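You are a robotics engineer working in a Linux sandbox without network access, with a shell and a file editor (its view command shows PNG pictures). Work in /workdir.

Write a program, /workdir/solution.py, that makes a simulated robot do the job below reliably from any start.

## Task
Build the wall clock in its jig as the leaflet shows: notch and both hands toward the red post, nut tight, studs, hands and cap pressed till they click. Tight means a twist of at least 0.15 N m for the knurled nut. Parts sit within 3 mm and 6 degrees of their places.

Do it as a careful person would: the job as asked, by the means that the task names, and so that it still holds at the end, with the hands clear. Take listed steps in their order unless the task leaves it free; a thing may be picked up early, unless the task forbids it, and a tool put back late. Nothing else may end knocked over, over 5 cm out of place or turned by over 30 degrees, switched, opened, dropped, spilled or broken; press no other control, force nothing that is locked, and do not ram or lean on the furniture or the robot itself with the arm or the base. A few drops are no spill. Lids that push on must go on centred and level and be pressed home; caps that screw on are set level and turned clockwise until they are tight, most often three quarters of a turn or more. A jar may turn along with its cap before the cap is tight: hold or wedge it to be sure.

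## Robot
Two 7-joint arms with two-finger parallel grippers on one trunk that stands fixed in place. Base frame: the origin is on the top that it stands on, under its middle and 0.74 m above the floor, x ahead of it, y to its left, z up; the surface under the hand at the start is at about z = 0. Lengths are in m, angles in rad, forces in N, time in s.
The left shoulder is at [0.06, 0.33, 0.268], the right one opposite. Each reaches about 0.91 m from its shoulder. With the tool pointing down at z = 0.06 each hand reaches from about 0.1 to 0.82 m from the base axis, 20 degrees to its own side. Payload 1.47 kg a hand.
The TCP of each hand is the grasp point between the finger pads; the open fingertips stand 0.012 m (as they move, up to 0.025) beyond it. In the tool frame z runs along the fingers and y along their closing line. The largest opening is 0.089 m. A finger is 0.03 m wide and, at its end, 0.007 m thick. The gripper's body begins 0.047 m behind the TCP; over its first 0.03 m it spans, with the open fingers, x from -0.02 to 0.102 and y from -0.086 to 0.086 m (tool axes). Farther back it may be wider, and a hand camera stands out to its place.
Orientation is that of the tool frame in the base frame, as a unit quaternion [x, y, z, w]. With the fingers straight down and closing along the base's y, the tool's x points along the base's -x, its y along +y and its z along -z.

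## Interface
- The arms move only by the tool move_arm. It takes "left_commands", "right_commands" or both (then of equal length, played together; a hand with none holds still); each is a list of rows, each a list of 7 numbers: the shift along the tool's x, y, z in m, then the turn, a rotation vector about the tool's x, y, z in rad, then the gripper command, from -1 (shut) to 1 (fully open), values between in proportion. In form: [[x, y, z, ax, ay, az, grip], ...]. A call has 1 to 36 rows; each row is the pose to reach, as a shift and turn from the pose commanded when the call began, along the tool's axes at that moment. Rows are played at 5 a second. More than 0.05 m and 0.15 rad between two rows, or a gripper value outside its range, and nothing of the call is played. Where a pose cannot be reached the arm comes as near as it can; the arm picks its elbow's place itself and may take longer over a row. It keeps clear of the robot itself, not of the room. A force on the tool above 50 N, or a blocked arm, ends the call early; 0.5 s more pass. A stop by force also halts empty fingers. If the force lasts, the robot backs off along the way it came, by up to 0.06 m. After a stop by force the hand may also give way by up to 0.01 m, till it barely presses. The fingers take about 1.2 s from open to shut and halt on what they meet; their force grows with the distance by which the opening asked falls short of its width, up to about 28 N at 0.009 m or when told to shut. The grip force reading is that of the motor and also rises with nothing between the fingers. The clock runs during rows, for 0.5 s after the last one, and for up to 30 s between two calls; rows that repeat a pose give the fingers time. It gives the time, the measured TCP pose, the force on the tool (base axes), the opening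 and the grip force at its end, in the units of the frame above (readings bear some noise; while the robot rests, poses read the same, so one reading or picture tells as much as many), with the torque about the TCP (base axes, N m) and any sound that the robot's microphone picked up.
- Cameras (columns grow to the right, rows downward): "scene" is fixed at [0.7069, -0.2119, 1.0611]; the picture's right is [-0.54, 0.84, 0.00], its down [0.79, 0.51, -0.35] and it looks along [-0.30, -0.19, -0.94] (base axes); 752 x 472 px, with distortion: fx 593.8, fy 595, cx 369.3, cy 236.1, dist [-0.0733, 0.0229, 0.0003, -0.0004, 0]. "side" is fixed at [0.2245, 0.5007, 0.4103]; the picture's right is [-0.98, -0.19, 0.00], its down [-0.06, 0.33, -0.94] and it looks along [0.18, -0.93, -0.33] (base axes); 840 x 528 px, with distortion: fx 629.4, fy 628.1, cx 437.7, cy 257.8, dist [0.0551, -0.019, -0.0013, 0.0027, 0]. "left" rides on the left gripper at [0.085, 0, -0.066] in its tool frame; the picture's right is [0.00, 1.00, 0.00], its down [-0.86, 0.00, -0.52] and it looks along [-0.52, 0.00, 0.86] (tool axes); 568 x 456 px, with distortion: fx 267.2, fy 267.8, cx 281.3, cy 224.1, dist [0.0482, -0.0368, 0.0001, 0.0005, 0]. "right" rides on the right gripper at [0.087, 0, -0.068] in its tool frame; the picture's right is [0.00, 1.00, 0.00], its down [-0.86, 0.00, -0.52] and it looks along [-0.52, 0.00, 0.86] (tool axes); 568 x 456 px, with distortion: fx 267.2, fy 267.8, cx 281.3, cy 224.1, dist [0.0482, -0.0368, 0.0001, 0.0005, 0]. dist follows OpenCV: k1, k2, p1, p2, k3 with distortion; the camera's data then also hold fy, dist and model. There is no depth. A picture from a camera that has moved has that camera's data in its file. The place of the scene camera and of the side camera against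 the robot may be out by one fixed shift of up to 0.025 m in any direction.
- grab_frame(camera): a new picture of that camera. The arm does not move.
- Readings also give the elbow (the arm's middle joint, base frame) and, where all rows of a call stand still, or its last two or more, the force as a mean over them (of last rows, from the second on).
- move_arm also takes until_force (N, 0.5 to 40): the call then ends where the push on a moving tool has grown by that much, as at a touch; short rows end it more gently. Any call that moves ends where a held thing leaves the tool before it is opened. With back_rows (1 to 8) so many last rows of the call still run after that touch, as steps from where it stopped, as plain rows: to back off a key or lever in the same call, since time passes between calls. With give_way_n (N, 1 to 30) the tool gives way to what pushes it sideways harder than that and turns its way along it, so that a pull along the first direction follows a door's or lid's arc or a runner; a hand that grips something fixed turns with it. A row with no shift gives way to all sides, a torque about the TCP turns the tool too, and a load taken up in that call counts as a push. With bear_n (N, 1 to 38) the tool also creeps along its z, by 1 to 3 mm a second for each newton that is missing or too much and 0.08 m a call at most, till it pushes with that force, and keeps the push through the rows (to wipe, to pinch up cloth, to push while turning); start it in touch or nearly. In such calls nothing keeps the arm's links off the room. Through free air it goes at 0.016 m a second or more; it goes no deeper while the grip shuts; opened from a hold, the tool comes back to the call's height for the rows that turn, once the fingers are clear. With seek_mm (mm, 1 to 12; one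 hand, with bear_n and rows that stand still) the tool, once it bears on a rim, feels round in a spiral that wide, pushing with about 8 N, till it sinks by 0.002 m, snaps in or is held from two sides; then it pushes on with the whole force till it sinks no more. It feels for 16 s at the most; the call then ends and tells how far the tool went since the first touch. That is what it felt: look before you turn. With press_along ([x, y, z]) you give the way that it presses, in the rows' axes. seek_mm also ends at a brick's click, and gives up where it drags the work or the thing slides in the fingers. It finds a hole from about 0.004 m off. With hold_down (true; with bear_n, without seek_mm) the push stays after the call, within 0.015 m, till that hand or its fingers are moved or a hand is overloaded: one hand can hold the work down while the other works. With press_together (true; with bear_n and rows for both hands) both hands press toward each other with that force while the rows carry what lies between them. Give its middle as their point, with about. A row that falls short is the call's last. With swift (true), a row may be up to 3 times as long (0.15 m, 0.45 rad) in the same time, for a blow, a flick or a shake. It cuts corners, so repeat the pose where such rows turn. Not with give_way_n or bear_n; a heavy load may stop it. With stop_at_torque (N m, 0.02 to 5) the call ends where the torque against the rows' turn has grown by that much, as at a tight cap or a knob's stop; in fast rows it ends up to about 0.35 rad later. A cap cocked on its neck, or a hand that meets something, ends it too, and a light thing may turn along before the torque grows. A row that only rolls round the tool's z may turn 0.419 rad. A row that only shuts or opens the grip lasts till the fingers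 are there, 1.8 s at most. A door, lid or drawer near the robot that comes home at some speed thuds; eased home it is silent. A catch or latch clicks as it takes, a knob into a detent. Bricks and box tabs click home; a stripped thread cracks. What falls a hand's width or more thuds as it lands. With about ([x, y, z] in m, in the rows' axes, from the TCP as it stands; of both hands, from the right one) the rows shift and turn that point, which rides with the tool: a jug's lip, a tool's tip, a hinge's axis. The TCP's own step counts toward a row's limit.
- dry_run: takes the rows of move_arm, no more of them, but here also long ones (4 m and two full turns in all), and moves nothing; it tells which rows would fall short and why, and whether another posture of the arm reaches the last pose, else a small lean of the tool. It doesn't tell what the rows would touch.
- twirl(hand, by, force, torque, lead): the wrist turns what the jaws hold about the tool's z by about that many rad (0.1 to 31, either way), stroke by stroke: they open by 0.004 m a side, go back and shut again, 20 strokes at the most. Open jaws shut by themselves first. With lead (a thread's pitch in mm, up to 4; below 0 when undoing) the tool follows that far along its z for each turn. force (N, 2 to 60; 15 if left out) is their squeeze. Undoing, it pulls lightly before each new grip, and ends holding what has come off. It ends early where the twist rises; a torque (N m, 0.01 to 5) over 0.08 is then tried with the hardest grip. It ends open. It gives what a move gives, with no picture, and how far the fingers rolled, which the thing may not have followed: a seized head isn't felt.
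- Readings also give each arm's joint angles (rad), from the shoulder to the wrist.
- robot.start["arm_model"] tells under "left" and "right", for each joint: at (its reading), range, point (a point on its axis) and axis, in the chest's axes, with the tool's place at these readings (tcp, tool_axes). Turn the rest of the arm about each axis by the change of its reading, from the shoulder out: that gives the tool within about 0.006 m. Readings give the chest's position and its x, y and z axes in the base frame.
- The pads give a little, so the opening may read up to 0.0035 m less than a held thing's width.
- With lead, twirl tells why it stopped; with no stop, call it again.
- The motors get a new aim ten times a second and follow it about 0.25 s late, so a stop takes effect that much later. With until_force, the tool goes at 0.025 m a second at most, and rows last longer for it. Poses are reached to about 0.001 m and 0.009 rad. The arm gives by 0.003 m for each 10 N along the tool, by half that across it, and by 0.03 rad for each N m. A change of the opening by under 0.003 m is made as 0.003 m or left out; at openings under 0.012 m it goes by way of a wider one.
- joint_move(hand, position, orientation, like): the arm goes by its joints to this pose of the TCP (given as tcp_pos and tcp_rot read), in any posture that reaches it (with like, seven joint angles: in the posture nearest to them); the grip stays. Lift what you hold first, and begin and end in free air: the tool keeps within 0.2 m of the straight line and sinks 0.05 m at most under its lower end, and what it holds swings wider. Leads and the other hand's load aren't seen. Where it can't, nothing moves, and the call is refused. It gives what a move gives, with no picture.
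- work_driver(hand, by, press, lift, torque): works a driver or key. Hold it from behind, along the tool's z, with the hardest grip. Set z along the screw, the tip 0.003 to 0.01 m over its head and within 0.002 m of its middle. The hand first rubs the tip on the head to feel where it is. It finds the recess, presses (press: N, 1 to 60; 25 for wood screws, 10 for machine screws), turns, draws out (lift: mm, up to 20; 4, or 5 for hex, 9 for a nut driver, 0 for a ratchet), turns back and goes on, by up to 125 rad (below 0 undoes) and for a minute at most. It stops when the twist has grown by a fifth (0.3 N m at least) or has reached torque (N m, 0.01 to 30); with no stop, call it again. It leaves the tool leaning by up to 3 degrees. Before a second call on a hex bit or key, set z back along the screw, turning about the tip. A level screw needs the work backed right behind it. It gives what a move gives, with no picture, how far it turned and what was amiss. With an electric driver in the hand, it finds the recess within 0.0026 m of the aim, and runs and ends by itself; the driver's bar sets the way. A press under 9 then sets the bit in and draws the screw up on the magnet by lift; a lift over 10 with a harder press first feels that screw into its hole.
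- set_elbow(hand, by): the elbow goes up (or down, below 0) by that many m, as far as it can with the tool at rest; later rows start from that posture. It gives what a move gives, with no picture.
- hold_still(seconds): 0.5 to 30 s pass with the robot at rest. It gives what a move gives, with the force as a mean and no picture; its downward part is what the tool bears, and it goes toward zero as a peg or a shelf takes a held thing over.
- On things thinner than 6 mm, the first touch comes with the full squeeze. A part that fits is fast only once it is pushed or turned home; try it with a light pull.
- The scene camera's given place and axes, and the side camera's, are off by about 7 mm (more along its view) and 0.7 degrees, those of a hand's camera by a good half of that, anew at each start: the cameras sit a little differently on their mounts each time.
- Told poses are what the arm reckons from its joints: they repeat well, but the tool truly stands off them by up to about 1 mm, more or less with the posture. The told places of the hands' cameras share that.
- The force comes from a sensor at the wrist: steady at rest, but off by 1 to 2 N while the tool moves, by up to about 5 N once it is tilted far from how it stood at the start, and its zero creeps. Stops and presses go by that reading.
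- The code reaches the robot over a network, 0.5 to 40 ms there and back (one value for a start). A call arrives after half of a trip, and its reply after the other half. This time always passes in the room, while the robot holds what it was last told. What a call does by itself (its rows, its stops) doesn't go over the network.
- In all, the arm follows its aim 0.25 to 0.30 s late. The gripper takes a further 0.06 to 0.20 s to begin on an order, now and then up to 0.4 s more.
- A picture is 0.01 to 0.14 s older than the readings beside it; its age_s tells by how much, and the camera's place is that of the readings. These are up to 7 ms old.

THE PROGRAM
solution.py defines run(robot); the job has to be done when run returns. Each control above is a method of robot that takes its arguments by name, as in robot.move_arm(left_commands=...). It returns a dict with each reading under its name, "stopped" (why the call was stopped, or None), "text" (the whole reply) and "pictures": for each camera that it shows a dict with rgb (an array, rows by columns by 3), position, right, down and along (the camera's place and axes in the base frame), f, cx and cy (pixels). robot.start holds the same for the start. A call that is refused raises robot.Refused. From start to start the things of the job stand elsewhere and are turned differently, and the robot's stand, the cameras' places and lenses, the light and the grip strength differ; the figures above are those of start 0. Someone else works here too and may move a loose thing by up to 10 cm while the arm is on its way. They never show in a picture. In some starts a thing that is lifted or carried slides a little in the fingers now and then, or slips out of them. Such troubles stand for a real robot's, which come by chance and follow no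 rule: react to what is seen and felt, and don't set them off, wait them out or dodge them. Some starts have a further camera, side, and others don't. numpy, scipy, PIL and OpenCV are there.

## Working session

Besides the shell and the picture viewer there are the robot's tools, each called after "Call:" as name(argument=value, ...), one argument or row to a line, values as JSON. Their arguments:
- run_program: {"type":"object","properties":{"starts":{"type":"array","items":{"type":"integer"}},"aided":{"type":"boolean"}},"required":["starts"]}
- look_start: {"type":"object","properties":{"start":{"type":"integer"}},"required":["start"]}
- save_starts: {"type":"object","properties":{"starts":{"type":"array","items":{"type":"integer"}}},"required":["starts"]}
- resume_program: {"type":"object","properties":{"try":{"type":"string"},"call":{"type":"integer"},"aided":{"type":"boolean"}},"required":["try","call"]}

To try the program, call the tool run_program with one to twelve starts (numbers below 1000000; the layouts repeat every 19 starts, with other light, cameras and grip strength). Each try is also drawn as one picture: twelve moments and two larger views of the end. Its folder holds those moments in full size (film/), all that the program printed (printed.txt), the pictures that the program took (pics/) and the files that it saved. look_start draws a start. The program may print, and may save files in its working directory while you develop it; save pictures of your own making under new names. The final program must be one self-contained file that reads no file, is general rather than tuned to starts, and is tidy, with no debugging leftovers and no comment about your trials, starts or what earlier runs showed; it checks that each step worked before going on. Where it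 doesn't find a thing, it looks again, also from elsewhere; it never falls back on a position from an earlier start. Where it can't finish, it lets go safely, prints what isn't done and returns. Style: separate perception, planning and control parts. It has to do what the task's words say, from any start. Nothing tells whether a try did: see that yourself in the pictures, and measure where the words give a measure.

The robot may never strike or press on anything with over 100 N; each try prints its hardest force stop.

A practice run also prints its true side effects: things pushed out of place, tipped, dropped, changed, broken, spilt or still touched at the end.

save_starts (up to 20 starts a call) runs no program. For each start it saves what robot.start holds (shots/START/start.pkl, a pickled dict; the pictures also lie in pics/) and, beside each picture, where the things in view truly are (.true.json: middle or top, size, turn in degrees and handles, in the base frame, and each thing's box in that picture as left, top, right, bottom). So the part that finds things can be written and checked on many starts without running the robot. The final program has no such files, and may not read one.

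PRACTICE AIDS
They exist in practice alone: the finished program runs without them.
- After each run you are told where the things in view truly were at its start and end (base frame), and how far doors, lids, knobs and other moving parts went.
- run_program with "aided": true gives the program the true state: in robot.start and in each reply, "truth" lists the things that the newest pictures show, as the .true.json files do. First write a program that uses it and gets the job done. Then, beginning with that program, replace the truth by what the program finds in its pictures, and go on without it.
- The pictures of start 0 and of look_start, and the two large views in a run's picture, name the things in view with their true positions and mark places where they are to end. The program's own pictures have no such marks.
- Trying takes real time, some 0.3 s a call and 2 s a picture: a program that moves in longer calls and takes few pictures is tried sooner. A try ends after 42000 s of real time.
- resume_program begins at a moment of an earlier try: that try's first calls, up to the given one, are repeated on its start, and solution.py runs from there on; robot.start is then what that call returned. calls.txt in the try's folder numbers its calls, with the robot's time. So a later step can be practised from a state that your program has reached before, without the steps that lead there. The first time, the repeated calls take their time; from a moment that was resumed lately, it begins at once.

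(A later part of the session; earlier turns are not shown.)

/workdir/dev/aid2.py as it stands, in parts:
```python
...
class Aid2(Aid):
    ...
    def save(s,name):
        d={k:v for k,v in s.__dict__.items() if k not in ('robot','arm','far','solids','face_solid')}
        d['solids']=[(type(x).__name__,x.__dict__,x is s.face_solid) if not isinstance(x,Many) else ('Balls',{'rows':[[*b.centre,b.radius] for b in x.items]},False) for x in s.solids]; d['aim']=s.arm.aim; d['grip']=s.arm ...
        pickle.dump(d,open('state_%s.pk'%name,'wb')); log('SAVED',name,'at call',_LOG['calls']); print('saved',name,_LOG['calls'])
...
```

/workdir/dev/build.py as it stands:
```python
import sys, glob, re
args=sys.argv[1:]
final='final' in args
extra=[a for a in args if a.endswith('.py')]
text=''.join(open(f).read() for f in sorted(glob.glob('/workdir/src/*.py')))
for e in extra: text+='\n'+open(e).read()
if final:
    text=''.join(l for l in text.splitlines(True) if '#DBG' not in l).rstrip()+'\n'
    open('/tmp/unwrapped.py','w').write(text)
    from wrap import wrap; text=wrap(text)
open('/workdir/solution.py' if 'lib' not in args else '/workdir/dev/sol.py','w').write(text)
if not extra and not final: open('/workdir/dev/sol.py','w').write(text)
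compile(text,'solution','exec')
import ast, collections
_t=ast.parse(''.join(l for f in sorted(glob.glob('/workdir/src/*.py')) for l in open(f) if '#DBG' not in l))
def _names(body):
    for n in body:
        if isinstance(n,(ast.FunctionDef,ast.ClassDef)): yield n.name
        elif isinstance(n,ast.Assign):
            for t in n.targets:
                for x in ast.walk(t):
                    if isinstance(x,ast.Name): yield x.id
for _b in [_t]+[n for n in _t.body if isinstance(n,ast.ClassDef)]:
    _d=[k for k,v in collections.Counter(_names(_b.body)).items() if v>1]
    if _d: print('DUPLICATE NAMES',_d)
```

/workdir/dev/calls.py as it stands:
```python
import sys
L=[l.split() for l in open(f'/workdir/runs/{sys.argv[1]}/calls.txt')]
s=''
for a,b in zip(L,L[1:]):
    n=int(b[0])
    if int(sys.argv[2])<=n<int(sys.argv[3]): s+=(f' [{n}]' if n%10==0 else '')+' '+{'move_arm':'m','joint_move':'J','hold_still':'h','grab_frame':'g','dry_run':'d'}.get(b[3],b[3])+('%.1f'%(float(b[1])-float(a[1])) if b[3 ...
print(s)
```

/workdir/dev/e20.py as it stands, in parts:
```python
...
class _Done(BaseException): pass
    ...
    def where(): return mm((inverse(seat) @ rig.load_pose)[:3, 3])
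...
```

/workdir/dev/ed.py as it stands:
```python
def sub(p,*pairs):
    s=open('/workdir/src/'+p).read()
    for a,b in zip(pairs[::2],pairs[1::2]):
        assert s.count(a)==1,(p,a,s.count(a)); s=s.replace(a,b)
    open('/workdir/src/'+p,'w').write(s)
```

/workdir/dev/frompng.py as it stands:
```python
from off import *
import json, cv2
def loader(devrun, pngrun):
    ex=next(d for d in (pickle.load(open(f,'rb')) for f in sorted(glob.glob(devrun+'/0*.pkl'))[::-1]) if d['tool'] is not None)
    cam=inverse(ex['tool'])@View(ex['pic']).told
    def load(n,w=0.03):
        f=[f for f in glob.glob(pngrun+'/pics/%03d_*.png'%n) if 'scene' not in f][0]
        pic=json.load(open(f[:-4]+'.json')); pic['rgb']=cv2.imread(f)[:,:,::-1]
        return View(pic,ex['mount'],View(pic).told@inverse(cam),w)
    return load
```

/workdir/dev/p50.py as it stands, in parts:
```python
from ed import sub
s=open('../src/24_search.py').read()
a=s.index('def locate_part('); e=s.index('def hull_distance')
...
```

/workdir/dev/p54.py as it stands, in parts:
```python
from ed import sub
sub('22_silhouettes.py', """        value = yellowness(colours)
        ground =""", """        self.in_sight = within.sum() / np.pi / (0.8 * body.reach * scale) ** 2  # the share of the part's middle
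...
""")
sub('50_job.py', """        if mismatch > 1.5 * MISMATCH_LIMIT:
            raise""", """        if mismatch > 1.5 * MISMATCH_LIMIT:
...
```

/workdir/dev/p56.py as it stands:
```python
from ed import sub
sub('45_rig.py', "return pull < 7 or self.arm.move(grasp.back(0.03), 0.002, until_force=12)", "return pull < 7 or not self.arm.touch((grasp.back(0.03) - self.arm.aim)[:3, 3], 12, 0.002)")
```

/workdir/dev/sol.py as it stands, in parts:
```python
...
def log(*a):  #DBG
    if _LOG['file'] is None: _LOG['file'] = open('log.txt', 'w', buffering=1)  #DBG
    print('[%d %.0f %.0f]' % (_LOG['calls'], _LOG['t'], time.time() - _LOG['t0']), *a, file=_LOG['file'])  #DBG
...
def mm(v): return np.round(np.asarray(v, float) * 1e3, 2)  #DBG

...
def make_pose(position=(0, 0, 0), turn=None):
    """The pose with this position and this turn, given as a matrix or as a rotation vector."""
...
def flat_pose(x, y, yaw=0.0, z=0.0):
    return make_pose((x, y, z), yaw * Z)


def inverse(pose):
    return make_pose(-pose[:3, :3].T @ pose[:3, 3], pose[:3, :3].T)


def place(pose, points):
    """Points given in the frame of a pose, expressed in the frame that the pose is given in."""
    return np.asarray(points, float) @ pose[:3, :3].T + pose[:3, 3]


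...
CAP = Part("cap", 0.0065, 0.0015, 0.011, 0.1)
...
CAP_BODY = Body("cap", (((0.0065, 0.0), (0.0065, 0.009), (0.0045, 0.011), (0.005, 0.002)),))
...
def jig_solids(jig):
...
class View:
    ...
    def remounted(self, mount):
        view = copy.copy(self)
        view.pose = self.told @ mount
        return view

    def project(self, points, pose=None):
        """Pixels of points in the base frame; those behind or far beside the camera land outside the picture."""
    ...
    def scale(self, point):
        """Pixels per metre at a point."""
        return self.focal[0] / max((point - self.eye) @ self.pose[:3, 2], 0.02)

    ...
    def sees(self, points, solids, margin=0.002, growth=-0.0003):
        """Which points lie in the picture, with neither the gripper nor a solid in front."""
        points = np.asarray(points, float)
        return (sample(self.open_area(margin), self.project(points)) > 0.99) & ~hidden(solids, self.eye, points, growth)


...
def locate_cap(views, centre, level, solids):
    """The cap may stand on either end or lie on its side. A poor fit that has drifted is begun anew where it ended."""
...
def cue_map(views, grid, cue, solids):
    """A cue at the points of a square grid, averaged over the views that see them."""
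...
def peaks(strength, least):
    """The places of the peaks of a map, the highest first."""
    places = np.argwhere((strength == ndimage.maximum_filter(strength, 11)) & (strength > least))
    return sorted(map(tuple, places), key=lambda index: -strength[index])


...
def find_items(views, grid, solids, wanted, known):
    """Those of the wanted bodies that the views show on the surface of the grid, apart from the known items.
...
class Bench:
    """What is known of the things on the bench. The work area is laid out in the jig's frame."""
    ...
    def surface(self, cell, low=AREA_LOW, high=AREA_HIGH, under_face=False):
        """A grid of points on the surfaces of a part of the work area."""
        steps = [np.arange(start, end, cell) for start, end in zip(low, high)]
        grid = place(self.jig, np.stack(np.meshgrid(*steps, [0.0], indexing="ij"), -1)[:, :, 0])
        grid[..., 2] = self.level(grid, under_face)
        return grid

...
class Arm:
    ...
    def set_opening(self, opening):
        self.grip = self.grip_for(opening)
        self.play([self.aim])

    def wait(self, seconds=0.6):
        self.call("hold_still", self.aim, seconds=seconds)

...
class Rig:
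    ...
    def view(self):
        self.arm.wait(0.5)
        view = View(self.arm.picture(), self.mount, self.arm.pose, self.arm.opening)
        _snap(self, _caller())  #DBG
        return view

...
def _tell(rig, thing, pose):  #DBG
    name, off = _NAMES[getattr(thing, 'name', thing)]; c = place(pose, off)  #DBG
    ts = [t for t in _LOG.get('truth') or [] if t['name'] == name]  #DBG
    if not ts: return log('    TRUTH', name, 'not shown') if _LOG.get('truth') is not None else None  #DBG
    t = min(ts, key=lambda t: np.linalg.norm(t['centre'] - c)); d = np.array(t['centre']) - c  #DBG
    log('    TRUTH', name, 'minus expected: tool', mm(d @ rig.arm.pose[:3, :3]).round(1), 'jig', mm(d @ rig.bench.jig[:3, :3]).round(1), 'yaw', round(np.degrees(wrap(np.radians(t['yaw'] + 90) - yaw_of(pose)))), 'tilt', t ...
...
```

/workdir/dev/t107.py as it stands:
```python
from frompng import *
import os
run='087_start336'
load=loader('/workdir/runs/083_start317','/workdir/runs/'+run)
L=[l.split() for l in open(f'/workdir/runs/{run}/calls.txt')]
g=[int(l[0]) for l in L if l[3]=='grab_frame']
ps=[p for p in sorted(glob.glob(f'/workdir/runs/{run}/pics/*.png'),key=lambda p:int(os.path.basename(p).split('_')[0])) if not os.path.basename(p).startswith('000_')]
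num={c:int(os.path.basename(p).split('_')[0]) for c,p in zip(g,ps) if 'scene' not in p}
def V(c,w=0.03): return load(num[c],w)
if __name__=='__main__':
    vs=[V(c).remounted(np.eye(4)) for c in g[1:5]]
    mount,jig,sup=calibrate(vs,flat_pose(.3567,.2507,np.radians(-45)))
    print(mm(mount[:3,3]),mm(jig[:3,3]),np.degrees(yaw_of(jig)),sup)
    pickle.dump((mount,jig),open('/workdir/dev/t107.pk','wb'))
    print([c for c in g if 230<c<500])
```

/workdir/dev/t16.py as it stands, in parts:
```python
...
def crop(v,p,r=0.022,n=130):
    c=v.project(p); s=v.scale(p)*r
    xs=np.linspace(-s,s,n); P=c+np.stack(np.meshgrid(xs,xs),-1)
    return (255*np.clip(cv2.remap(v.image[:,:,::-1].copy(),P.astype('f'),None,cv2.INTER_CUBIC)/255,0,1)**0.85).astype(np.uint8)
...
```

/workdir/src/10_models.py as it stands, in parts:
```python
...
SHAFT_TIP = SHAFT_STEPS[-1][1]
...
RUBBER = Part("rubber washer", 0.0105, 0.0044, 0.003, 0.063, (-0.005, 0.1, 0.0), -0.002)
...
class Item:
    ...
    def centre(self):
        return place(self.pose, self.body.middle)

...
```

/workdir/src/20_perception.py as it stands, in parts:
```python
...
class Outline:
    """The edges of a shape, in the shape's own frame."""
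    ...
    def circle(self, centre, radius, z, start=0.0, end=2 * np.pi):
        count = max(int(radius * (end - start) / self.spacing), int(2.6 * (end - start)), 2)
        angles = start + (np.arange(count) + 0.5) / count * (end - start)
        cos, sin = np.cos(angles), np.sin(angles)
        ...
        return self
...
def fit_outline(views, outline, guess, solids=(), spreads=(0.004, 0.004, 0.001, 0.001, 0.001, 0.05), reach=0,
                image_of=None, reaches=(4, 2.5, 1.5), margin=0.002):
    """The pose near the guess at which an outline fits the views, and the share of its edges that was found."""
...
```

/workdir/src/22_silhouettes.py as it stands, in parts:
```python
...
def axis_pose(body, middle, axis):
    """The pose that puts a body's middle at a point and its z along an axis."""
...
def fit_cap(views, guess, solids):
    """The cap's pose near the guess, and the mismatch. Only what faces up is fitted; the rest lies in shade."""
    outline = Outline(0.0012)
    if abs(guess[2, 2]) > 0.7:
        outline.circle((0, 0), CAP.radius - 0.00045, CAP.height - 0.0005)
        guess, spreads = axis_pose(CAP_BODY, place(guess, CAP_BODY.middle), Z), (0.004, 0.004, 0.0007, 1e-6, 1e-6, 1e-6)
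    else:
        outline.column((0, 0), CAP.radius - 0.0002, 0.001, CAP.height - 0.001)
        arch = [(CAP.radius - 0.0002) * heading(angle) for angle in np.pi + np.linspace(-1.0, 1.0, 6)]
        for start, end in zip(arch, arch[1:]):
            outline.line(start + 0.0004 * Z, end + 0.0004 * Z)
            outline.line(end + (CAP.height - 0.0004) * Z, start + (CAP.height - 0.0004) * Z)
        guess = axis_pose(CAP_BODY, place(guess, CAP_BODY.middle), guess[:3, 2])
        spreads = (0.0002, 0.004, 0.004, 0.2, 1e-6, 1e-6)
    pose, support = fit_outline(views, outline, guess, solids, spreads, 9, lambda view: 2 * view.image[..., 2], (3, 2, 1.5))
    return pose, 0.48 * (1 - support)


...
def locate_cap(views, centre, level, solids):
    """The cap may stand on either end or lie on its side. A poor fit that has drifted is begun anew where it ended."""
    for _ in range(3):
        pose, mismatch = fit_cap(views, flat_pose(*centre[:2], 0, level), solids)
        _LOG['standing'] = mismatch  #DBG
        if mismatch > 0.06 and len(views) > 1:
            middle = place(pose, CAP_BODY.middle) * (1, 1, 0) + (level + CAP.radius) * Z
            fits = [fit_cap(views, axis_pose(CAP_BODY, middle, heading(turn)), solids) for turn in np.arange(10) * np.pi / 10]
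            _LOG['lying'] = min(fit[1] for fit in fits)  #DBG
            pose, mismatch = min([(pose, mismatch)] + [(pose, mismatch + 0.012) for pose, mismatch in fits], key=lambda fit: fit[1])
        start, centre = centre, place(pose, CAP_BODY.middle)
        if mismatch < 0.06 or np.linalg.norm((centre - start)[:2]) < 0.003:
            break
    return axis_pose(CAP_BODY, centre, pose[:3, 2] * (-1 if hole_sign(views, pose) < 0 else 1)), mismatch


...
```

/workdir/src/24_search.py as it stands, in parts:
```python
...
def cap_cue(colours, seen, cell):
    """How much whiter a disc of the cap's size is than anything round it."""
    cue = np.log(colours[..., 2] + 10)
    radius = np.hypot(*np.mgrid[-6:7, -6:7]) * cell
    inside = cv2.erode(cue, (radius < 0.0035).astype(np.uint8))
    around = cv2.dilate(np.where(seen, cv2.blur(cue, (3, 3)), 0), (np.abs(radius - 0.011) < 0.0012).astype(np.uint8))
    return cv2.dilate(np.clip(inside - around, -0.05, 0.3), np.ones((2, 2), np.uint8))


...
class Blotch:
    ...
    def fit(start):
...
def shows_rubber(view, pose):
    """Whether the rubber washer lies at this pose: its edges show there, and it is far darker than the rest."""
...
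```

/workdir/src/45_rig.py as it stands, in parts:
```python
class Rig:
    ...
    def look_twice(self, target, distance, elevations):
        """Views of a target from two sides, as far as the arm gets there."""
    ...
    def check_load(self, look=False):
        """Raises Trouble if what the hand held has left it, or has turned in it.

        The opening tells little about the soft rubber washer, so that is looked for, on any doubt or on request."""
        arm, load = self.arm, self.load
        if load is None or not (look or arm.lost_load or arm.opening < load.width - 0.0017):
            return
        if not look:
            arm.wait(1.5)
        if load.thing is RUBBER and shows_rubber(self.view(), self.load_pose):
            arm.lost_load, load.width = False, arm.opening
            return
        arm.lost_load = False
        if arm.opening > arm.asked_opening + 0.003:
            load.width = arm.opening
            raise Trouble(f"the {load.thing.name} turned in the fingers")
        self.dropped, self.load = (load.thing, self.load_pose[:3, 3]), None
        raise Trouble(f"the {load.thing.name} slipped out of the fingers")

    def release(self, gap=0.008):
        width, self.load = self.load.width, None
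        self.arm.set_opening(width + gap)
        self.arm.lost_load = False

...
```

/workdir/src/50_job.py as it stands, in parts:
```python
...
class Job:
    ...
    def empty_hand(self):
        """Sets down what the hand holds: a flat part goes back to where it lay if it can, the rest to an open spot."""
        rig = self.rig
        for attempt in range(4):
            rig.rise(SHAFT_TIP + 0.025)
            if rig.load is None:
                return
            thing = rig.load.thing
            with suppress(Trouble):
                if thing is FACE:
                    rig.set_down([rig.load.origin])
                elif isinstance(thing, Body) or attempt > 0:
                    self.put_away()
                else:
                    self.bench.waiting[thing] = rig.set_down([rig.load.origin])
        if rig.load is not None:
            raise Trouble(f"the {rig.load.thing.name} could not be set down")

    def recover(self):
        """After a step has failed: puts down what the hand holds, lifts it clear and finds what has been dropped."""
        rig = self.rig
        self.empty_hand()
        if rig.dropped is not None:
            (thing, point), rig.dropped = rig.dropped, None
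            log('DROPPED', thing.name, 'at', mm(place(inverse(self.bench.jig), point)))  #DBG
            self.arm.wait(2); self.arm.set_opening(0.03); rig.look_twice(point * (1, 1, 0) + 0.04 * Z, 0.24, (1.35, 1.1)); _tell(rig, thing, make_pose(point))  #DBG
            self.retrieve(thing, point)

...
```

```bash
cd /workdir/dev; cat > t108.py <<'EOF'
from t107 import *
from PIL import Image, ImageDraw
mount,jig=pickle.load(open('t107.pk','rb'))
b=Bench(jig)
cs=[239,243,245,248,251,254,257,261,263,267,270,273,276,279,283,286]
vs=[V(c).remounted(mount) for c in cs]
P=place(jig,(0.033,0.06,0.02))
S=Image.new('RGB',(4*320,4*320))
for i,(c,v) in enumerate(zip(cs,vs)):
    p=v.project(P); r=int(0.04*v.scale(P))
    im=Image.fromarray(v.image.astype(np.uint8)).crop((int(p[0]-r),int(p[1]-r),int(p[0]+r),int(p[1]+r))).resize((320,320),Image.BICUBIC)
    ImageDraw.Draw(im).text((4,4),str(c),fill=(255,255,0)); S.paste(im,(i%4*320,i//4*320))
S.save('../view/out.png')
EOF
python3 t108.py
```

```text
(no output)
```

View /workdir/view/out.png

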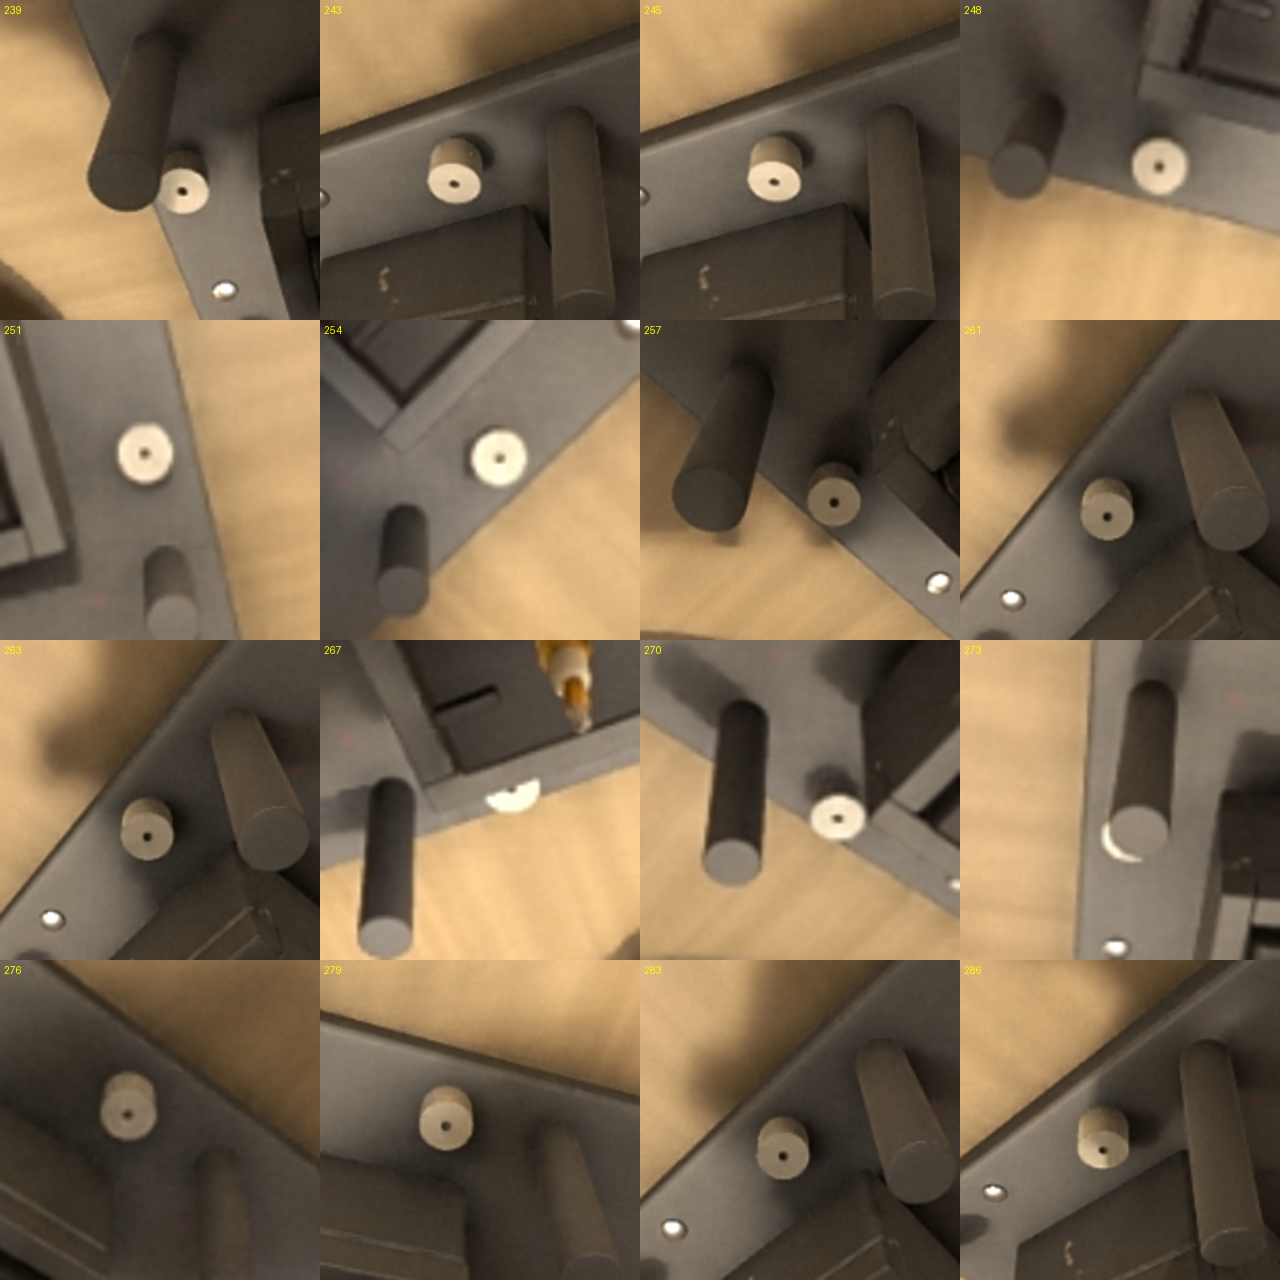

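```bash
cd /workdir/dev; cat > t109.py <<'EOF'
from t107 import *
import sol
mount,jig=pickle.load(open('t107.pk','rb'))
b=Bench(jig)
def cue2(colours, seen, cell):
    cue = np.log(colours[..., 2] + 10)
    radius = np.hypot(*np.mgrid[-6:7, -6:7]) * cell
    inside = cv2.erode(cv2.morphologyEx(cue, cv2.MORPH_CLOSE, np.ones((3, 3), np.uint8)), (radius < 0.0035).astype(np.uint8))
    around = cv2.dilate(np.where(seen, cv2.blur(cue, (3, 3)), 0), (np.abs(radius - 0.011) < 0.0012).astype(np.uint8))
    return cv2.dilate(np.clip(inside - around, -0.05, 0.3), np.ones((2, 2), np.uint8))
sol_=jig_solids(jig)
for cs in ([245,248,251,254],[263,267,270,273,276,279],[288,291,295,299,302,306,309]):
    vs=[V(c).remounted(mount) for c in cs]
    m=np.array([0.04,0.045]); grid=b.surface(0.002,m-.135,m+.135)
    for cue in (cap_cue,cue2):
        M=cue_map(vs,grid+CAP.height*Z,cue,sol_)
        pk=peaks(M,0.02)[:6]
        print(cs,cue.__name__,[(tuple(np.round(mm(place(inverse(jig),grid[i]))[:2])),round(M[i],3)) for i in pk])
    spot=place(jig,(0.028,0.054,0.01+CAP.height))
    near=sorted((v for v in vs if v.sees(spot[None],sol_,0.006,0.002)[0]),key=lambda v:np.linalg.norm(v.eye-spot))[:3]
    p,mis=locate_cap(near,spot,0.01,sol_); print('  fit',len(near),mm(place(inverse(jig),p[:3,3])),p[:3,2],mis)
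    print('  items',[(mm(place(inverse(jig),i.centre)),i.axis) for i in find_items(vs,grid,sol_,[CAP_BODY],[])])
for cs in ([239,243],[257,261],[283,286]):
    vs=[V(c).remounted(mount) for c in cs]
    p,mis=locate_cap(vs,spot-0.006*Z,0.01,sol_); print(cs,mm(place(inverse(jig),p[:3,3])),p[:3,2],mis)
EOF
python3 t109.py 2>&1 | sed 's/np.float64//g'; python3 calls.py 2>/dev/null; cd ..; python3 dev/calls.py 087_start336 60 240
```

```text
[245, 248, 251, 254] cap_cue [(((-89.0), (178.0)), (0.242)), (((23.0), (60.0)), (0.213)), (((-29.0), (178.0)), (0.1)), (((47.0), (64.0)), (0.034)), (((107.0), (-2.0)), (0.027))]
[245, 248, 251, 254] cue2 [(((23.0), (60.0)), (0.293)), (((-89.0), (178.0)), (0.242)), (((-29.0), (178.0)), (0.1)), (((-51.0), (-78.0)), (0.039)), (((47.0), (64.0)), (0.034)), (((107.0), (-2.0)), (0.033))]
  fit 3 [24.83 57.32 21.97] [-0. -0. -1.] 0.1135483870967742
  items [(array([24.83, 57.32, 16.47]), array([-0., -0., -1.]))]
[263, 267, 270, 273, 276, 279] cap_cue [(((-63.0), (176.0)), (0.172)), (((21.0), (58.0)), (0.111)), (((-45.0), (-60.0)), (0.073)), (((-43.0), (-80.0)), (0.054)), (((-61.0), (-64.0)), (0.047)), (((87.0), (2.0)), (0.027))]
[263, 267, 270, 273, 276, 279] cue2 [(((27.0), (58.0)), (0.182)), (((-63.0), (178.0)), (0.172)), (((-43.0), (-60.0)), (0.087)), (((-81.0), (178.0)), (0.085)), (((-61.0), (-64.0)), (0.069)), (((-43.0), (-80.0)), (0.054))]
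  fit 3 [24.41 56.49 21.79] [-0. -0. -1.] 0.23741935483870968
  items [(array([-57.75, -62.55,  16.44]), array([ 0.7121,  0.7021, -0.    ]))]
[288, 291, 295, 299, 302, 306, 309] cap_cue [(((25.0), (62.0)), (0.069)), (((-19.0), (172.0)), (0.036)), (((109.0), (28.0)), (0.029))]
[288, 291, 295, 299, 302, 306, 309] cue2 [(((23.0), (56.0)), (0.161)), (((-3.0), (178.0)), (0.07)), (((-31.0), (178.0)), (0.042)), (((111.0), (0.0)), (0.037)), (((111.0), (28.0)), (0.036)), (((69.0), (68.0)), (0.031))]
  fit 3 [23.93 56.93 22.07] [-0. -0. -1.] 0.1393548387096774
  items [(array([23.9 , 56.94, 16.59]), array([-0., -0., -1.]))]
[239, 243] [24.26 56.71 21.91] [-0.  0. -1.] 0.23225806451612904
[257, 261] [19.14 61.17 16.48] [ 0.1946 -0.9809  0.    ] 0.252
[283, 286] [19.97 52.61 16.54] [0.9993 0.0369 0.    ] 0.17200000000000001
 [60] J2.7 J0.9 h g m2.8 J1.4 J0.9 d h g [70] m2.2 h g m1.2 m1.2 m2.9 m0.8 m1.4 h m0.7 [80] m1.9 m1.5 m0.8 m1.2 m1.5 J3.9 h g J6.7 h [90] g m7.9 J4.2 d h g m3.0 h g m1.3 [100] m2.7 m0.7 m1.4 h m0.9 m1.2 m0.9 J3.4 d m1.8 [110] m2.7 m1.2 m0.9 J1.1 J1.6 J0.9 h g J2.1 h [120] g m4.9 J1.5 d h g m2.9 h g m1.2 [130] m1.1 m2.8 m0.7 m1.4 h m0.8 m1.1 m1.0 J4.3 J1.1 [140] d m2.1 m2.9 m1.2 m0.9 J2.2 J2.0 J2.2 J2.0 J1.8 [150] h g J2.0 h g m7.1 J1.4 d h g [160] m2.9 h g m1.3 m1.1 m2.7 m0.7 m1.4 h m0.8 [170] m1.1 m1.0 J3.4 d m1.8 m2.5 m0.9 m1.0 J1.2 J2.1 [180] J2.2 J0.9 h g J1.9 J0.9 h g m3.9 J1.7 [190] J1.0 d h g m2.2 h g m1.2 m1.1 m1.2 [200] m1.1 m2.9 m0.7 m1.2 h m0.8 m1.1 m0.8 J2.5 J2.1 [210] d m1.8 m2.8 m1.7 m1.0 J1.7 J0.9 h g J2.8 [220] J0.9 h g m2.9 J1.3 J0.9 d h g m2.1 [230] h g m1.2 m1.5 m1.0 m1.0 m1.3 J1.8 h g
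```

```bash
cd /workdir/dev; grep -n "CAP" ../src/10_models.py; sed -n 140,260p ../src/20_perception.py; cat > t110.py <<'EOF'
from t107 import *
mount,jig=pickle.load(open('t107.pk','rb'))
sol_=jig_solids(jig)
for cs in ([239,243],[257,261],[283,286],[248,251,254],[218,223]):
    vs=[V(c).remounted(mount) for c in cs]
    c=place(jig,(0.0244,0.057,0.01)) if cs[0]>230 else np.array([.4135,.2552,.01])
    out=[]
    for dr in np.arange(-0.0008,0.0005,0.00015):
        o=Outline(0.0012).circle((0,0),CAP.radius+dr,CAP.height-0.0005)
        p,s=fit_outline(vs,o,flat_pose(*c[:2],0,.01),sol_,(0.004,0.004,0.0007,1e-6,1e-6,1e-6),9,lambda view:2*view.image[...,2],(3,2,1.5))
        out.append(f'{dr*1000:.2f}:{s:.2f}/{p[2,3]*1000:.1f}')
    print(cs,' '.join(out))
EOF
python3 t110.py
```

```text
75:CAP = Part("cap", 0.0065, 0.0015, 0.011, 0.1)
120:CAP_BODY = Body("cap", (((0.0065, 0.0), (0.0065, 0.009), (0.0045, 0.011), (0.005, 0.002)),))
121:BODIES = {NUT: NUT_BODY, CAP: CAP_BODY}
                count = max(3, int(2 * (high - low) / self.spacing))
                heights = low + (np.arange(count)[:, None] + 0.5) / count * (high - low)
                for side in (-1, 1):
                    yaw = np.arctan2(away[1], away[0]) + side * np.arccos(radius / np.linalg.norm(away))
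                    parts.append((centre + radius * heading(yaw) + heights * Z, np.tile(side * Z, (count, 1))))
        self.ids = np.concatenate([np.full(len(p[0]), i) for i, p in enumerate(parts)])  #DBG
        return np.concatenate([part[0] for part in parts]), np.concatenate([part[1] for part in parts])


class Edges:
    """The visible edge points of an outline in one view, and where the picture shows them."""

    def __init__(self, view, outline, pose, solids, image=None, margin=0.002):
        points, directions = outline.seen_from(place(inverse(pose), view.eye))
        seen = view.sees(place(pose, points), solids, margin)
        self.view, self.points, self.directions = view, points[seen], directions[seen]
        self.image = view.image if image is None else image
        self.found = self.normals = self.weights = None
        self.ids = outline.ids[seen]  #DBG

    def contrast(self, pixels, normals):
        """The step in colour across edges with these normals."""
        along = normals[..., ::-1] * (1, -1)
        step = sum(sample(self.image, pixels + 0.75 * normals + slide * along)
                   - sample(self.image, pixels - 0.75 * normals + slide * along) for slide in (-1.0, 0.0, 1.0)) / 3
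        inside = np.all((pixels > 2) & (pixels < self.view.size - 3), -1)
        return (np.maximum(step, 0) if self.image.ndim == 2 else np.linalg.norm(step, axis=-1)) * inside

    def projected(self, pose, camera=None):
        pixels = self.view.project(place(pose, self.points), camera)
        along = self.view.project(place(pose, self.points + 1e-4 * self.directions), camera) - pixels + 1e-9
        return pixels, unit(along[:, ::-1] * (1, -1))

    def best_shift(self, pose, reach):
        """The shift in the picture, of at most `reach` pixels, at which the edges match best, and that match."""
        pixels, normals = self.projected(pose)
        steps = np.arange(-reach, reach + 0.1, 1.0 if reach < 12 else 1.5)
        shifts = np.stack(np.meshgrid(steps, steps), -1).reshape(-1, 1, 2)
        every = slice(None, None, len(pixels) // 200 + 1)
        match = np.minimum(self.contrast(pixels[every] + shifts, normals[every]), 14).mean(1)
        return shifts[np.argmax(match), 0], match.max()

    def search(self, pose, reach, camera=None, shift=0.0):
        """Looks across each edge point, `reach` pixels either way, for the nearest clear edge."""
        pixels, self.normals = self.projected(pose, camera)
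        pixels = pixels + shift
        offsets = np.arange(-reach - 0.5, reach + 0.6, 0.5)
        strength = self.contrast(pixels[:, None] + offsets[:, None] * self.normals[:, None], self.normals[:, None])
        left, middle, right = strength[:, :-2], strength[:, 1:-1], strength[:, 2:]
        merit = np.sqrt(middle) * ((middle >= left) & (middle > right)) * np.exp(-0.5 * (offsets[1:-1] / reach) ** 2)
        rows, best = np.arange(len(pixels)), np.argmax(merit, 1)
        left, middle, right = left[rows, best], middle[rows, best], right[rows, best]
        fine = np.clip((right - left) / np.maximum(2 * middle - left - right, 1e-6) / 2, -0.5, 0.5)
        self.found = pixels + (offsets[1:-1][best] + 0.5 * fine)[:, None] * self.normals
        self.weights = np.clip((middle - 3) / 14, 0, 1) * (merit[rows, best] > 0)

    def errors(self, pose, camera=None):
        return ((self.view.project(place(pose, self.points), camera) - self.found) * self.normals).sum(1)

    def support(self, pose, camera=None, within=0.8):
        """The share of the edge points that the picture bears out."""
        if not len(self.points):
            return 0.0
        return float(np.mean((np.abs(self.errors(pose, camera)) < within) & (self.weights > 0.2)))


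def refine(edge_sets, model, spreads, reaches=(4, 2.5, 1.5), shifts=None):
    """Finds the parameters for which `model` (parameters, index of the view -> pose, camera pose) fits the edges.

    `spreads` tells how far each parameter is likely to be from 0."""
    spreads = np.array(spreads, float)
    values = np.zeros(len(spreads))
    for stage, reach in enumerate(reaches):
        for index, edges in enumerate(edge_sets):
            pose, camera = model(values * spreads, index)
            edges.search(pose, reach, camera, shifts[index] if shifts and not stage else 0.0)
        weights = np.concatenate([edges.weights for edges in edge_sets])

        def errors(trial):
            return np.concatenate([edges.errors(*model(trial * spreads, index)) for index, edges in enumerate(edge_sets)])

        for iteration in range(5):
            error = errors(values)
            if iteration in (0, 2):
                slope = np.stack([errors(values + 1e-3 * step) - error for step in np.eye(len(values))], 1) / 1e-3
            tolerance = 0.3 * reach if stage or iteration or not shifts else 1e3
            trust = 2.0 * weights / (1 + (error / tolerance) ** 2)
            values -= np.linalg.solve(slope.T @ (slope * trust[:, None]) + np.eye(len(values)), slope.T @ (trust * error) + values)
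    return values * spreads


def fit_outline(views, outline, guess, solids=(), spreads=(0.004, 0.004, 0.001, 0.001, 0.001, 0.05), reach=0,
                image_of=None, reaches=(4, 2.5, 1.5), margin=0.002):
    """The pose near the guess at which an outline fits the views, and the share of its edges that was found."""
    edge_sets = [Edges(view, outline, guess, solids, image_of and image_of(view), margin) for view in views]
    edge_sets = [edges for edges in edge_sets if len(edges.points) >= 8]
    if not edge_sets:
        return guess, 0.0
    shifts = [edges.best_shift(guess, reach)[0] for edges in edge_sets] if reach else None
    change = refine(edge_sets, lambda p, index: (guess @ make_pose(p[:3], p[3:]), None), spreads, reaches, shifts)
    pose = guess @ make_pose(change[:3], change[3:])
    _LOG['edges'] = (edge_sets, pose)  #DBG
    return pose, float(np.average([edges.support(pose) for edges in edge_sets], weights=[len(e.points) for e in edge_sets]))


def jig_outline():
    outline = Outline(0.004).rectangle(PLATE_LOW, PLATE_HIGH, PLATE_HIGH[2])
    for half in (HOUSING_HALF, POCKET_HALF):
        outline.rectangle((-half, -half), (half, half), HOUSING_TOP)
    for post in POSTS:
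        outline.circle(post, POST_RADIUS, POST_TOP).column(post, POST_RADIUS, 0.02, POST_TOP - 0.002)
    return outline.column(RED_POST, RED_POST_RADIUS, 0.015, RED_POST_TOP - 0.002)


def board_outline():
    outline = Outline(0.004).rectangle(np.negative(BOARD_HALF), BOARD_HALF, BOARD_TOP)
    for hole in BOARD_HOLES:
        outline.circle(hole, 0.0028, BOARD_TOP)
    for (x, y), half in RIDGES:
        for side, end in itertools.product((-1, 1), repeat=2):
            outline.line((x + end * 0.011, y + side * half, RIDGE_TOP), (x + end * 0.018, y + side * half, RIDGE_TOP))
[239, 243] -0.80:0.48/10.9 -0.65:0.50/10.9 -0.50:0.50/10.9 -0.35:0.52/10.7 -0.20:0.81/10.6 -0.05:0.94/10.8 0.10:0.96/10.9 0.25:0.94/10.9 0.40:0.78/10.8
[257, 261] -0.80:0.19/9.5 -0.65:0.42/11.5 -0.50:0.44/11.7 -0.35:0.59/11.6 -0.20:0.92/11.7 -0.05:0.97/11.8 0.10:0.97/11.7 0.25:0.97/11.4 0.40:0.62/11.0
[283, 286] -0.80:0.34/10.6 -0.65:0.43/10.5 -0.50:0.48/10.6 -0.35:0.59/10.9 -0.20:0.84/11.1 -0.05:0.92/11.0 0.10:0.94/10.9 0.25:0.94/10.5 0.40:0.82/10.1
[248, 251, 254] -0.80:0.47/10.2 -0.65:0.57/10.2 -0.50:0.65/10.4 -0.35:0.92/10.8 -0.20:0.98/11.1 -0.05:1.00/11.4 0.10:1.00/11.4 0.25:1.00/11.1 0.40:0.96/10.7Traceback (most recent call last):
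  File "/workdir/dev/t110.py", line 5, in <module>
    vs=[V(c).remounted(mount) for c in cs]
        ~^^^
  File "/workdir/dev/t107.py", line 9, in V
    def V(c,w=0.03): return load(num[c],w)
                                 ~~~^^^
KeyError: 223
```

```bash
cd /workdir/dev; cat ed.py; cat > p57.py <<'EOF'
from ed import sub
sub('22_silhouettes.py',
'''        outline.circle((0, 0), CAP.radius - 0.00045, CAP.height - 0.0005)
''','''        chamfer = 0.00045 * (guess[2, 2] > 0)  # its foot has none
        outline.circle((0, 0), CAP.radius - chamfer, CAP.height - chamfer)
''',
'''        pose, mismatch = fit_cap(views, flat_pose(*centre[:2], 0, level), solids)
''','''        middle = centre * (1, 1, 0) + level * Z + CAP_BODY.middle
        pose, mismatch = min((fit_cap(views, axis_pose(CAP_BODY, middle, axis), solids) for axis in (Z, -Z)), key=lambda fit: fit[1])
''')
sub('24_search.py',
'''    """How much whiter a disc of the cap's size is than anything round it."""
''','''    """How much whiter a disc of the cap's size is, but for a small hole, than anything round it."""
''',
'''    inside = cv2.erode(cue, (radius < 0.0035).astype(np.uint8))
''','''    inside = cv2.erode(ndimage.grey_closing(cue, 3), (radius < 0.0035).astype(np.uint8))
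''')
sub('45_rig.py',
'''        if load.thing is RUBBER and shows_rubber(self.view(), self.load_pose):
''','''        if load.thing is RUBBER and self.holds_rubber():
''',
'''    def release(self, gap=0.008):
''','''    def holds_rubber(self):
        """The washer doesn't show against the black movement; there it counts as held until its seat is looked at."""
        pose = self.load_pose
        on_shaft = np.linalg.norm((pose - self.bench.shaft)[:2, 3]) < 0.007 and pose[2, 3] < SHAFT_TIP + 0.006
        return on_shaft or shows_rubber(self.view(), pose)

    def release(self, gap=0.008):
''')
sub('50_job.py',
'''            if rig.load is None:
                return
            thing = rig.load.thing
''','''            if rig.load is None:
                self.arm.set_opening(0.03)  # a thin or soft thing may still be between the fingers
                return
            thing = rig.load.thing
''',
'''            self.arm.wait(2); self.arm.set_opening(0.03); rig.look_twice(point * (1, 1, 0) + 0.04 * Z, 0.24, (1.35, 1.1)); _tell(rig, thing, make_pose(point))  #DBG
''','')
EOF
python3 p57.py; cd ..; python3 dev/build.py lib; cd dev; python3 t109.py 2>&1 | sed 's/np.float64//g' | grep -v cue2; sed -n 95,125p ../src/10_models.py; grep -n "#DBG" ../src/*.py | grep -v "log(\|_tell(\|_LOG\[" | cut -c1-200; grep -n "#DBG" ../src/*.py | grep "view()\|arm\.\(wait\|set_op\|move\)" | cut -c1-200
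```

```text
def sub(p,*pairs):
    s=open('/workdir/src/'+p).read()
    for a,b in zip(pairs[::2],pairs[1::2]):
        assert s.count(a)==1,(p,a,s.count(a)); s=s.replace(a,b)
    open('/workdir/src/'+p,'w').write(s)
[245, 248, 251, 254] cap_cue [(((23.0), (60.0)), (0.293)), (((-89.0), (178.0)), (0.242)), (((-29.0), (178.0)), (0.1)), (((-51.0), (-78.0)), (0.039)), (((47.0), (64.0)), (0.034)), (((107.0), (-2.0)), (0.033))]
  fit 3 [24.64 57.54 21.83] [-0. -0. -1.] 0.00470588235294116
  items [(array([24.63, 57.55, 16.34]), array([-0.,  0., -1.]))]
[263, 267, 270, 273, 276, 279] cap_cue [(((27.0), (58.0)), (0.182)), (((-63.0), (178.0)), (0.172)), (((-43.0), (-60.0)), (0.087)), (((-81.0), (178.0)), (0.085)), (((-61.0), (-64.0)), (0.069)), (((-43.0), (-80.0)), (0.054))]
  fit 3 [24.35 57.29 22.25] [-0. -0. -1.] 0.023529411764705903
  items [(array([24.35, 57.3 , 16.76]), array([-0., -0., -1.]))]
[288, 291, 295, 299, 302, 306, 309] cap_cue [(((23.0), (56.0)), (0.161)), (((-3.0), (178.0)), (0.07)), (((-31.0), (178.0)), (0.042)), (((111.0), (0.0)), (0.037)), (((111.0), (28.0)), (0.036)), (((69.0), (68.0)), (0.031))]
  fit 3 [24.11 57.02 21.59] [-0. -0. -1.] 0.014117647058823532
  items [(array([24.11, 57.02, 16.09]), array([-0., -0., -1.]))]
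[239, 243] [24.02 57.15 21.35] [-0.  0. -1.] 0.028235294117647063
[257, 261] [24.29 57.26 22.38] [-0. -0. -1.] 0.014117647058823532
[283, 286] [24.07 56.88 21.59] [-0.  0. -1.] 0.0352941176470588

    def underside(self, pose):
        return place(pose, self.corners)[:, 2].min()

    @property
    def width(self):
        return 2 * max(radius for radius, _ in self.pieces[0])

    @property
    def height(self):
        return max(z for _, z in self.pieces[0])

    @property
    def middle(self):
        return self.height / 2 * Z

    @property
    def reach(self):
        return max(np.hypot(radius, z - self.middle[2]) for piece in self.pieces for radius, z in piece)


STUD_PIN = 0.006
STUD_BODY = Body("stud", (((0.006, 0.0), (0.006, 0.0088), (0.0048, 0.01), (0.005, 0.0012)),
                          ((0.0024, 0.0), (0.0024, -0.0046), (0.0013, -0.006))))
NUT_BODY = Body("nut", (((0.0125, 0.0), (0.0125, 0.009)),))
CAP_BODY = Body("cap", (((0.0065, 0.0), (0.0065, 0.009), (0.0045, 0.011), (0.005, 0.002)),))
BODIES = {NUT: NUT_BODY, CAP: CAP_BODY}


@dataclass(eq=False)
class Item:
../src/00_head.py:16:import pickle, time, traceback  #DBG
../src/00_head.py:17:np.set_printoptions(precision=4, suppress=True, linewidth=250)  #DBG
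../src/00_head.py:18:_LOG = {'file': None, 'n': 0, 't0': time.time(), 't': 0, 'calls': 0}  #DBG
../src/00_head.py:22:def _watch(limit):  #DBG
../src/00_head.py:23:    import threading, os, ctypes  #DBG
../src/00_head.py:24:    main = threading.get_ident()  #DBG
../src/00_head.py:25:    def bark():  #DBG
../src/00_head.py:27:    threading.Thread(target=bark, daemon=True).start()  #DBG
../src/00_head.py:28:def mm(v): return np.round(np.asarray(v, float) * 1e3, 2)  #DBG
../src/00_head.py:47:def wrap(angle): return (angle + np.pi) % (2 * np.pi) - np.pi  #DBG
../src/20_perception.py:145:        self.ids = np.concatenate([np.full(len(p[0]), i) for i, p in enumerate(parts)])  #DBG
../src/20_perception.py:158:        self.ids = outline.ids[seen]  #DBG
../src/40_control.py:187:        self.grabbed = self.robot.grab_frame(camera=camera)  #DBG
../src/40_control.py:188:        return self.grabbed["pictures"][camera]  #DBG
../src/45_rig.py:93:        _snap(self, _caller())  #DBG
../src/45_rig.py:249:        start, end = strokes[self.reach(chains, f"the {name}", margin=0.0, bias=costs, solids=solids)]  #DBG
../src/45_rig.py:251:        return start, end  #DBG
../src/47_scout.py:244:        _snap(self.rig, 'scene')  #DBG
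../src/47_scout.py:261:        _snap(self.rig, 'heldface')  #DBG
../src/50_job.py:83:            _watch_over(self)  #DBG
../src/50_job.py:470:                before = arm.pose  #DBG
../src/50_job.py:666:                if _LOG.get('strict'): raise  #DBG
../src/50_job.py:674:            if not _LOG.get('from', 0) <= number <= _LOG.get('to', 99): continue  #DBG
../src/50_job.py:675:            _save(self, number, name)  #DBG
../src/60_debug.py:1:def _caller():  #DBG
../src/60_debug.py:2:    return next(f.name for f in traceback.extract_stack()[::-1] if f.name not in ('_caller', 'view', 'look_at', 'look_twice'))  #DBG
../src/60_debug.py:3:def _snap(rig, name):  #DBG
../src/60_debug.py:5:    ld = rig.load  #DBG
../src/60_debug.py:7:_NAMES = {'hanger': ('steel hanger', (.021, 0, .001)), 'rubber washer': ('rubber washer', (0, 0, .0015)), 'brass washer': ('brass washer', (0, 0, .001)), 'nut': ('knurled nut', (0
../src/60_debug.py:9:    name, off = _NAMES[getattr(thing, 'name', thing)]; c = place(pose, off)  #DBG
../src/60_debug.py:10:    ts = [t for t in _LOG.get('truth') or [] if t['name'] == name]  #DBG
../src/60_debug.py:12:    t = min(ts, key=lambda t: np.linalg.norm(t['centre'] - c)); d = np.array(t['centre']) - c  #DBG
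../src/60_debug.py:14:def _watch_over(job):  #DBG
../src/60_debug.py:15:    def hook(a):  #DBG
../src/60_debug.py:16:        if a is not job.arm: return  #DBG
../src/60_debug.py:17:        c, r = a.kinematics.balls(a.posture, np.zeros((0, 4))); b = job.bench; s = b.room() + b.things()  #DBG
../src/60_debug.py:18:        g = np.array([x.distance(c[0]) - r for x in s]); i, j = np.unravel_index(g.argmin(), g.shape)  #DBG
../src/60_debug.py:20:    def peek(name):  #DBG
../src/60_debug.py:21:        job.arm.picture('scene' if job.rig.load and job.rig.load.thing is FACE else None); _snap(job.rig, name)  #DBG
../src/60_debug.py:24:def _save(job, number, name):  #DBG
../src/60_debug.py:26:    names = {id(v): k for k, v in globals().items() if isinstance(v, (Part, Body)) or (isinstance(v, type) and v.__module__ == Job.__module__)}  #DBG
../src/60_debug.py:27:    names[id(job.robot)] = 'robot'  #DBG
../src/60_debug.py:28:    class P(pickle.Pickler):  #DBG
../src/60_debug.py:29:        def persistent_id(s, o): return names.get(id(o))  #DBG
../src/60_debug.py:30:    if job.arm is None: return  #DBG
../src/60_debug.py:31:    reply = job.arm.reply; job.arm.grabbed = None; job.arm.reply = {k: v for k, v in reply.items() if k != 'pictures'}  #DBG
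../src/60_debug.py:33:def _restore(robot, path):  #DBG
../src/60_debug.py:34:    class U(pickle.Unpickler):  #DBG
../src/60_debug.py:35:        def persistent_load(s, k): return robot if k == 'robot' else globals()[k]  #DBG
../src/60_debug.py:37:    job.__dict__.setdefault('due', None); job.scout.__dict__.setdefault('scene_error', None); job.__dict__.setdefault('faults', []); job.rig.__dict__.setdefault('misses', []); jo
../src/60_debug.py:38:    return job  #DBG
../src/60_debug.py:39:def run(robot):  #DBG
../src/60_debug.py:40:    _watch(6000)  #DBG
../src/60_debug.py:41:    try:  #DBG
../src/60_debug.py:42:        job = _restore(robot, RESUME) if 'RESUME' in globals() else Job(robot)  #DBG
../src/50_job.py:536:        self.rig.view(); _tell(self.rig, STUD_BODY, bench.hole(bench.studs[-1]))  #DBG
../src/50_job.py:544:        rig.view(); _tell(rig, STUD_BODY, rig.load_pose)  #DBG
../src/50_job.py:590:        rig.view(); _tell(rig, STUD_BODY, pose)  #DBG
```

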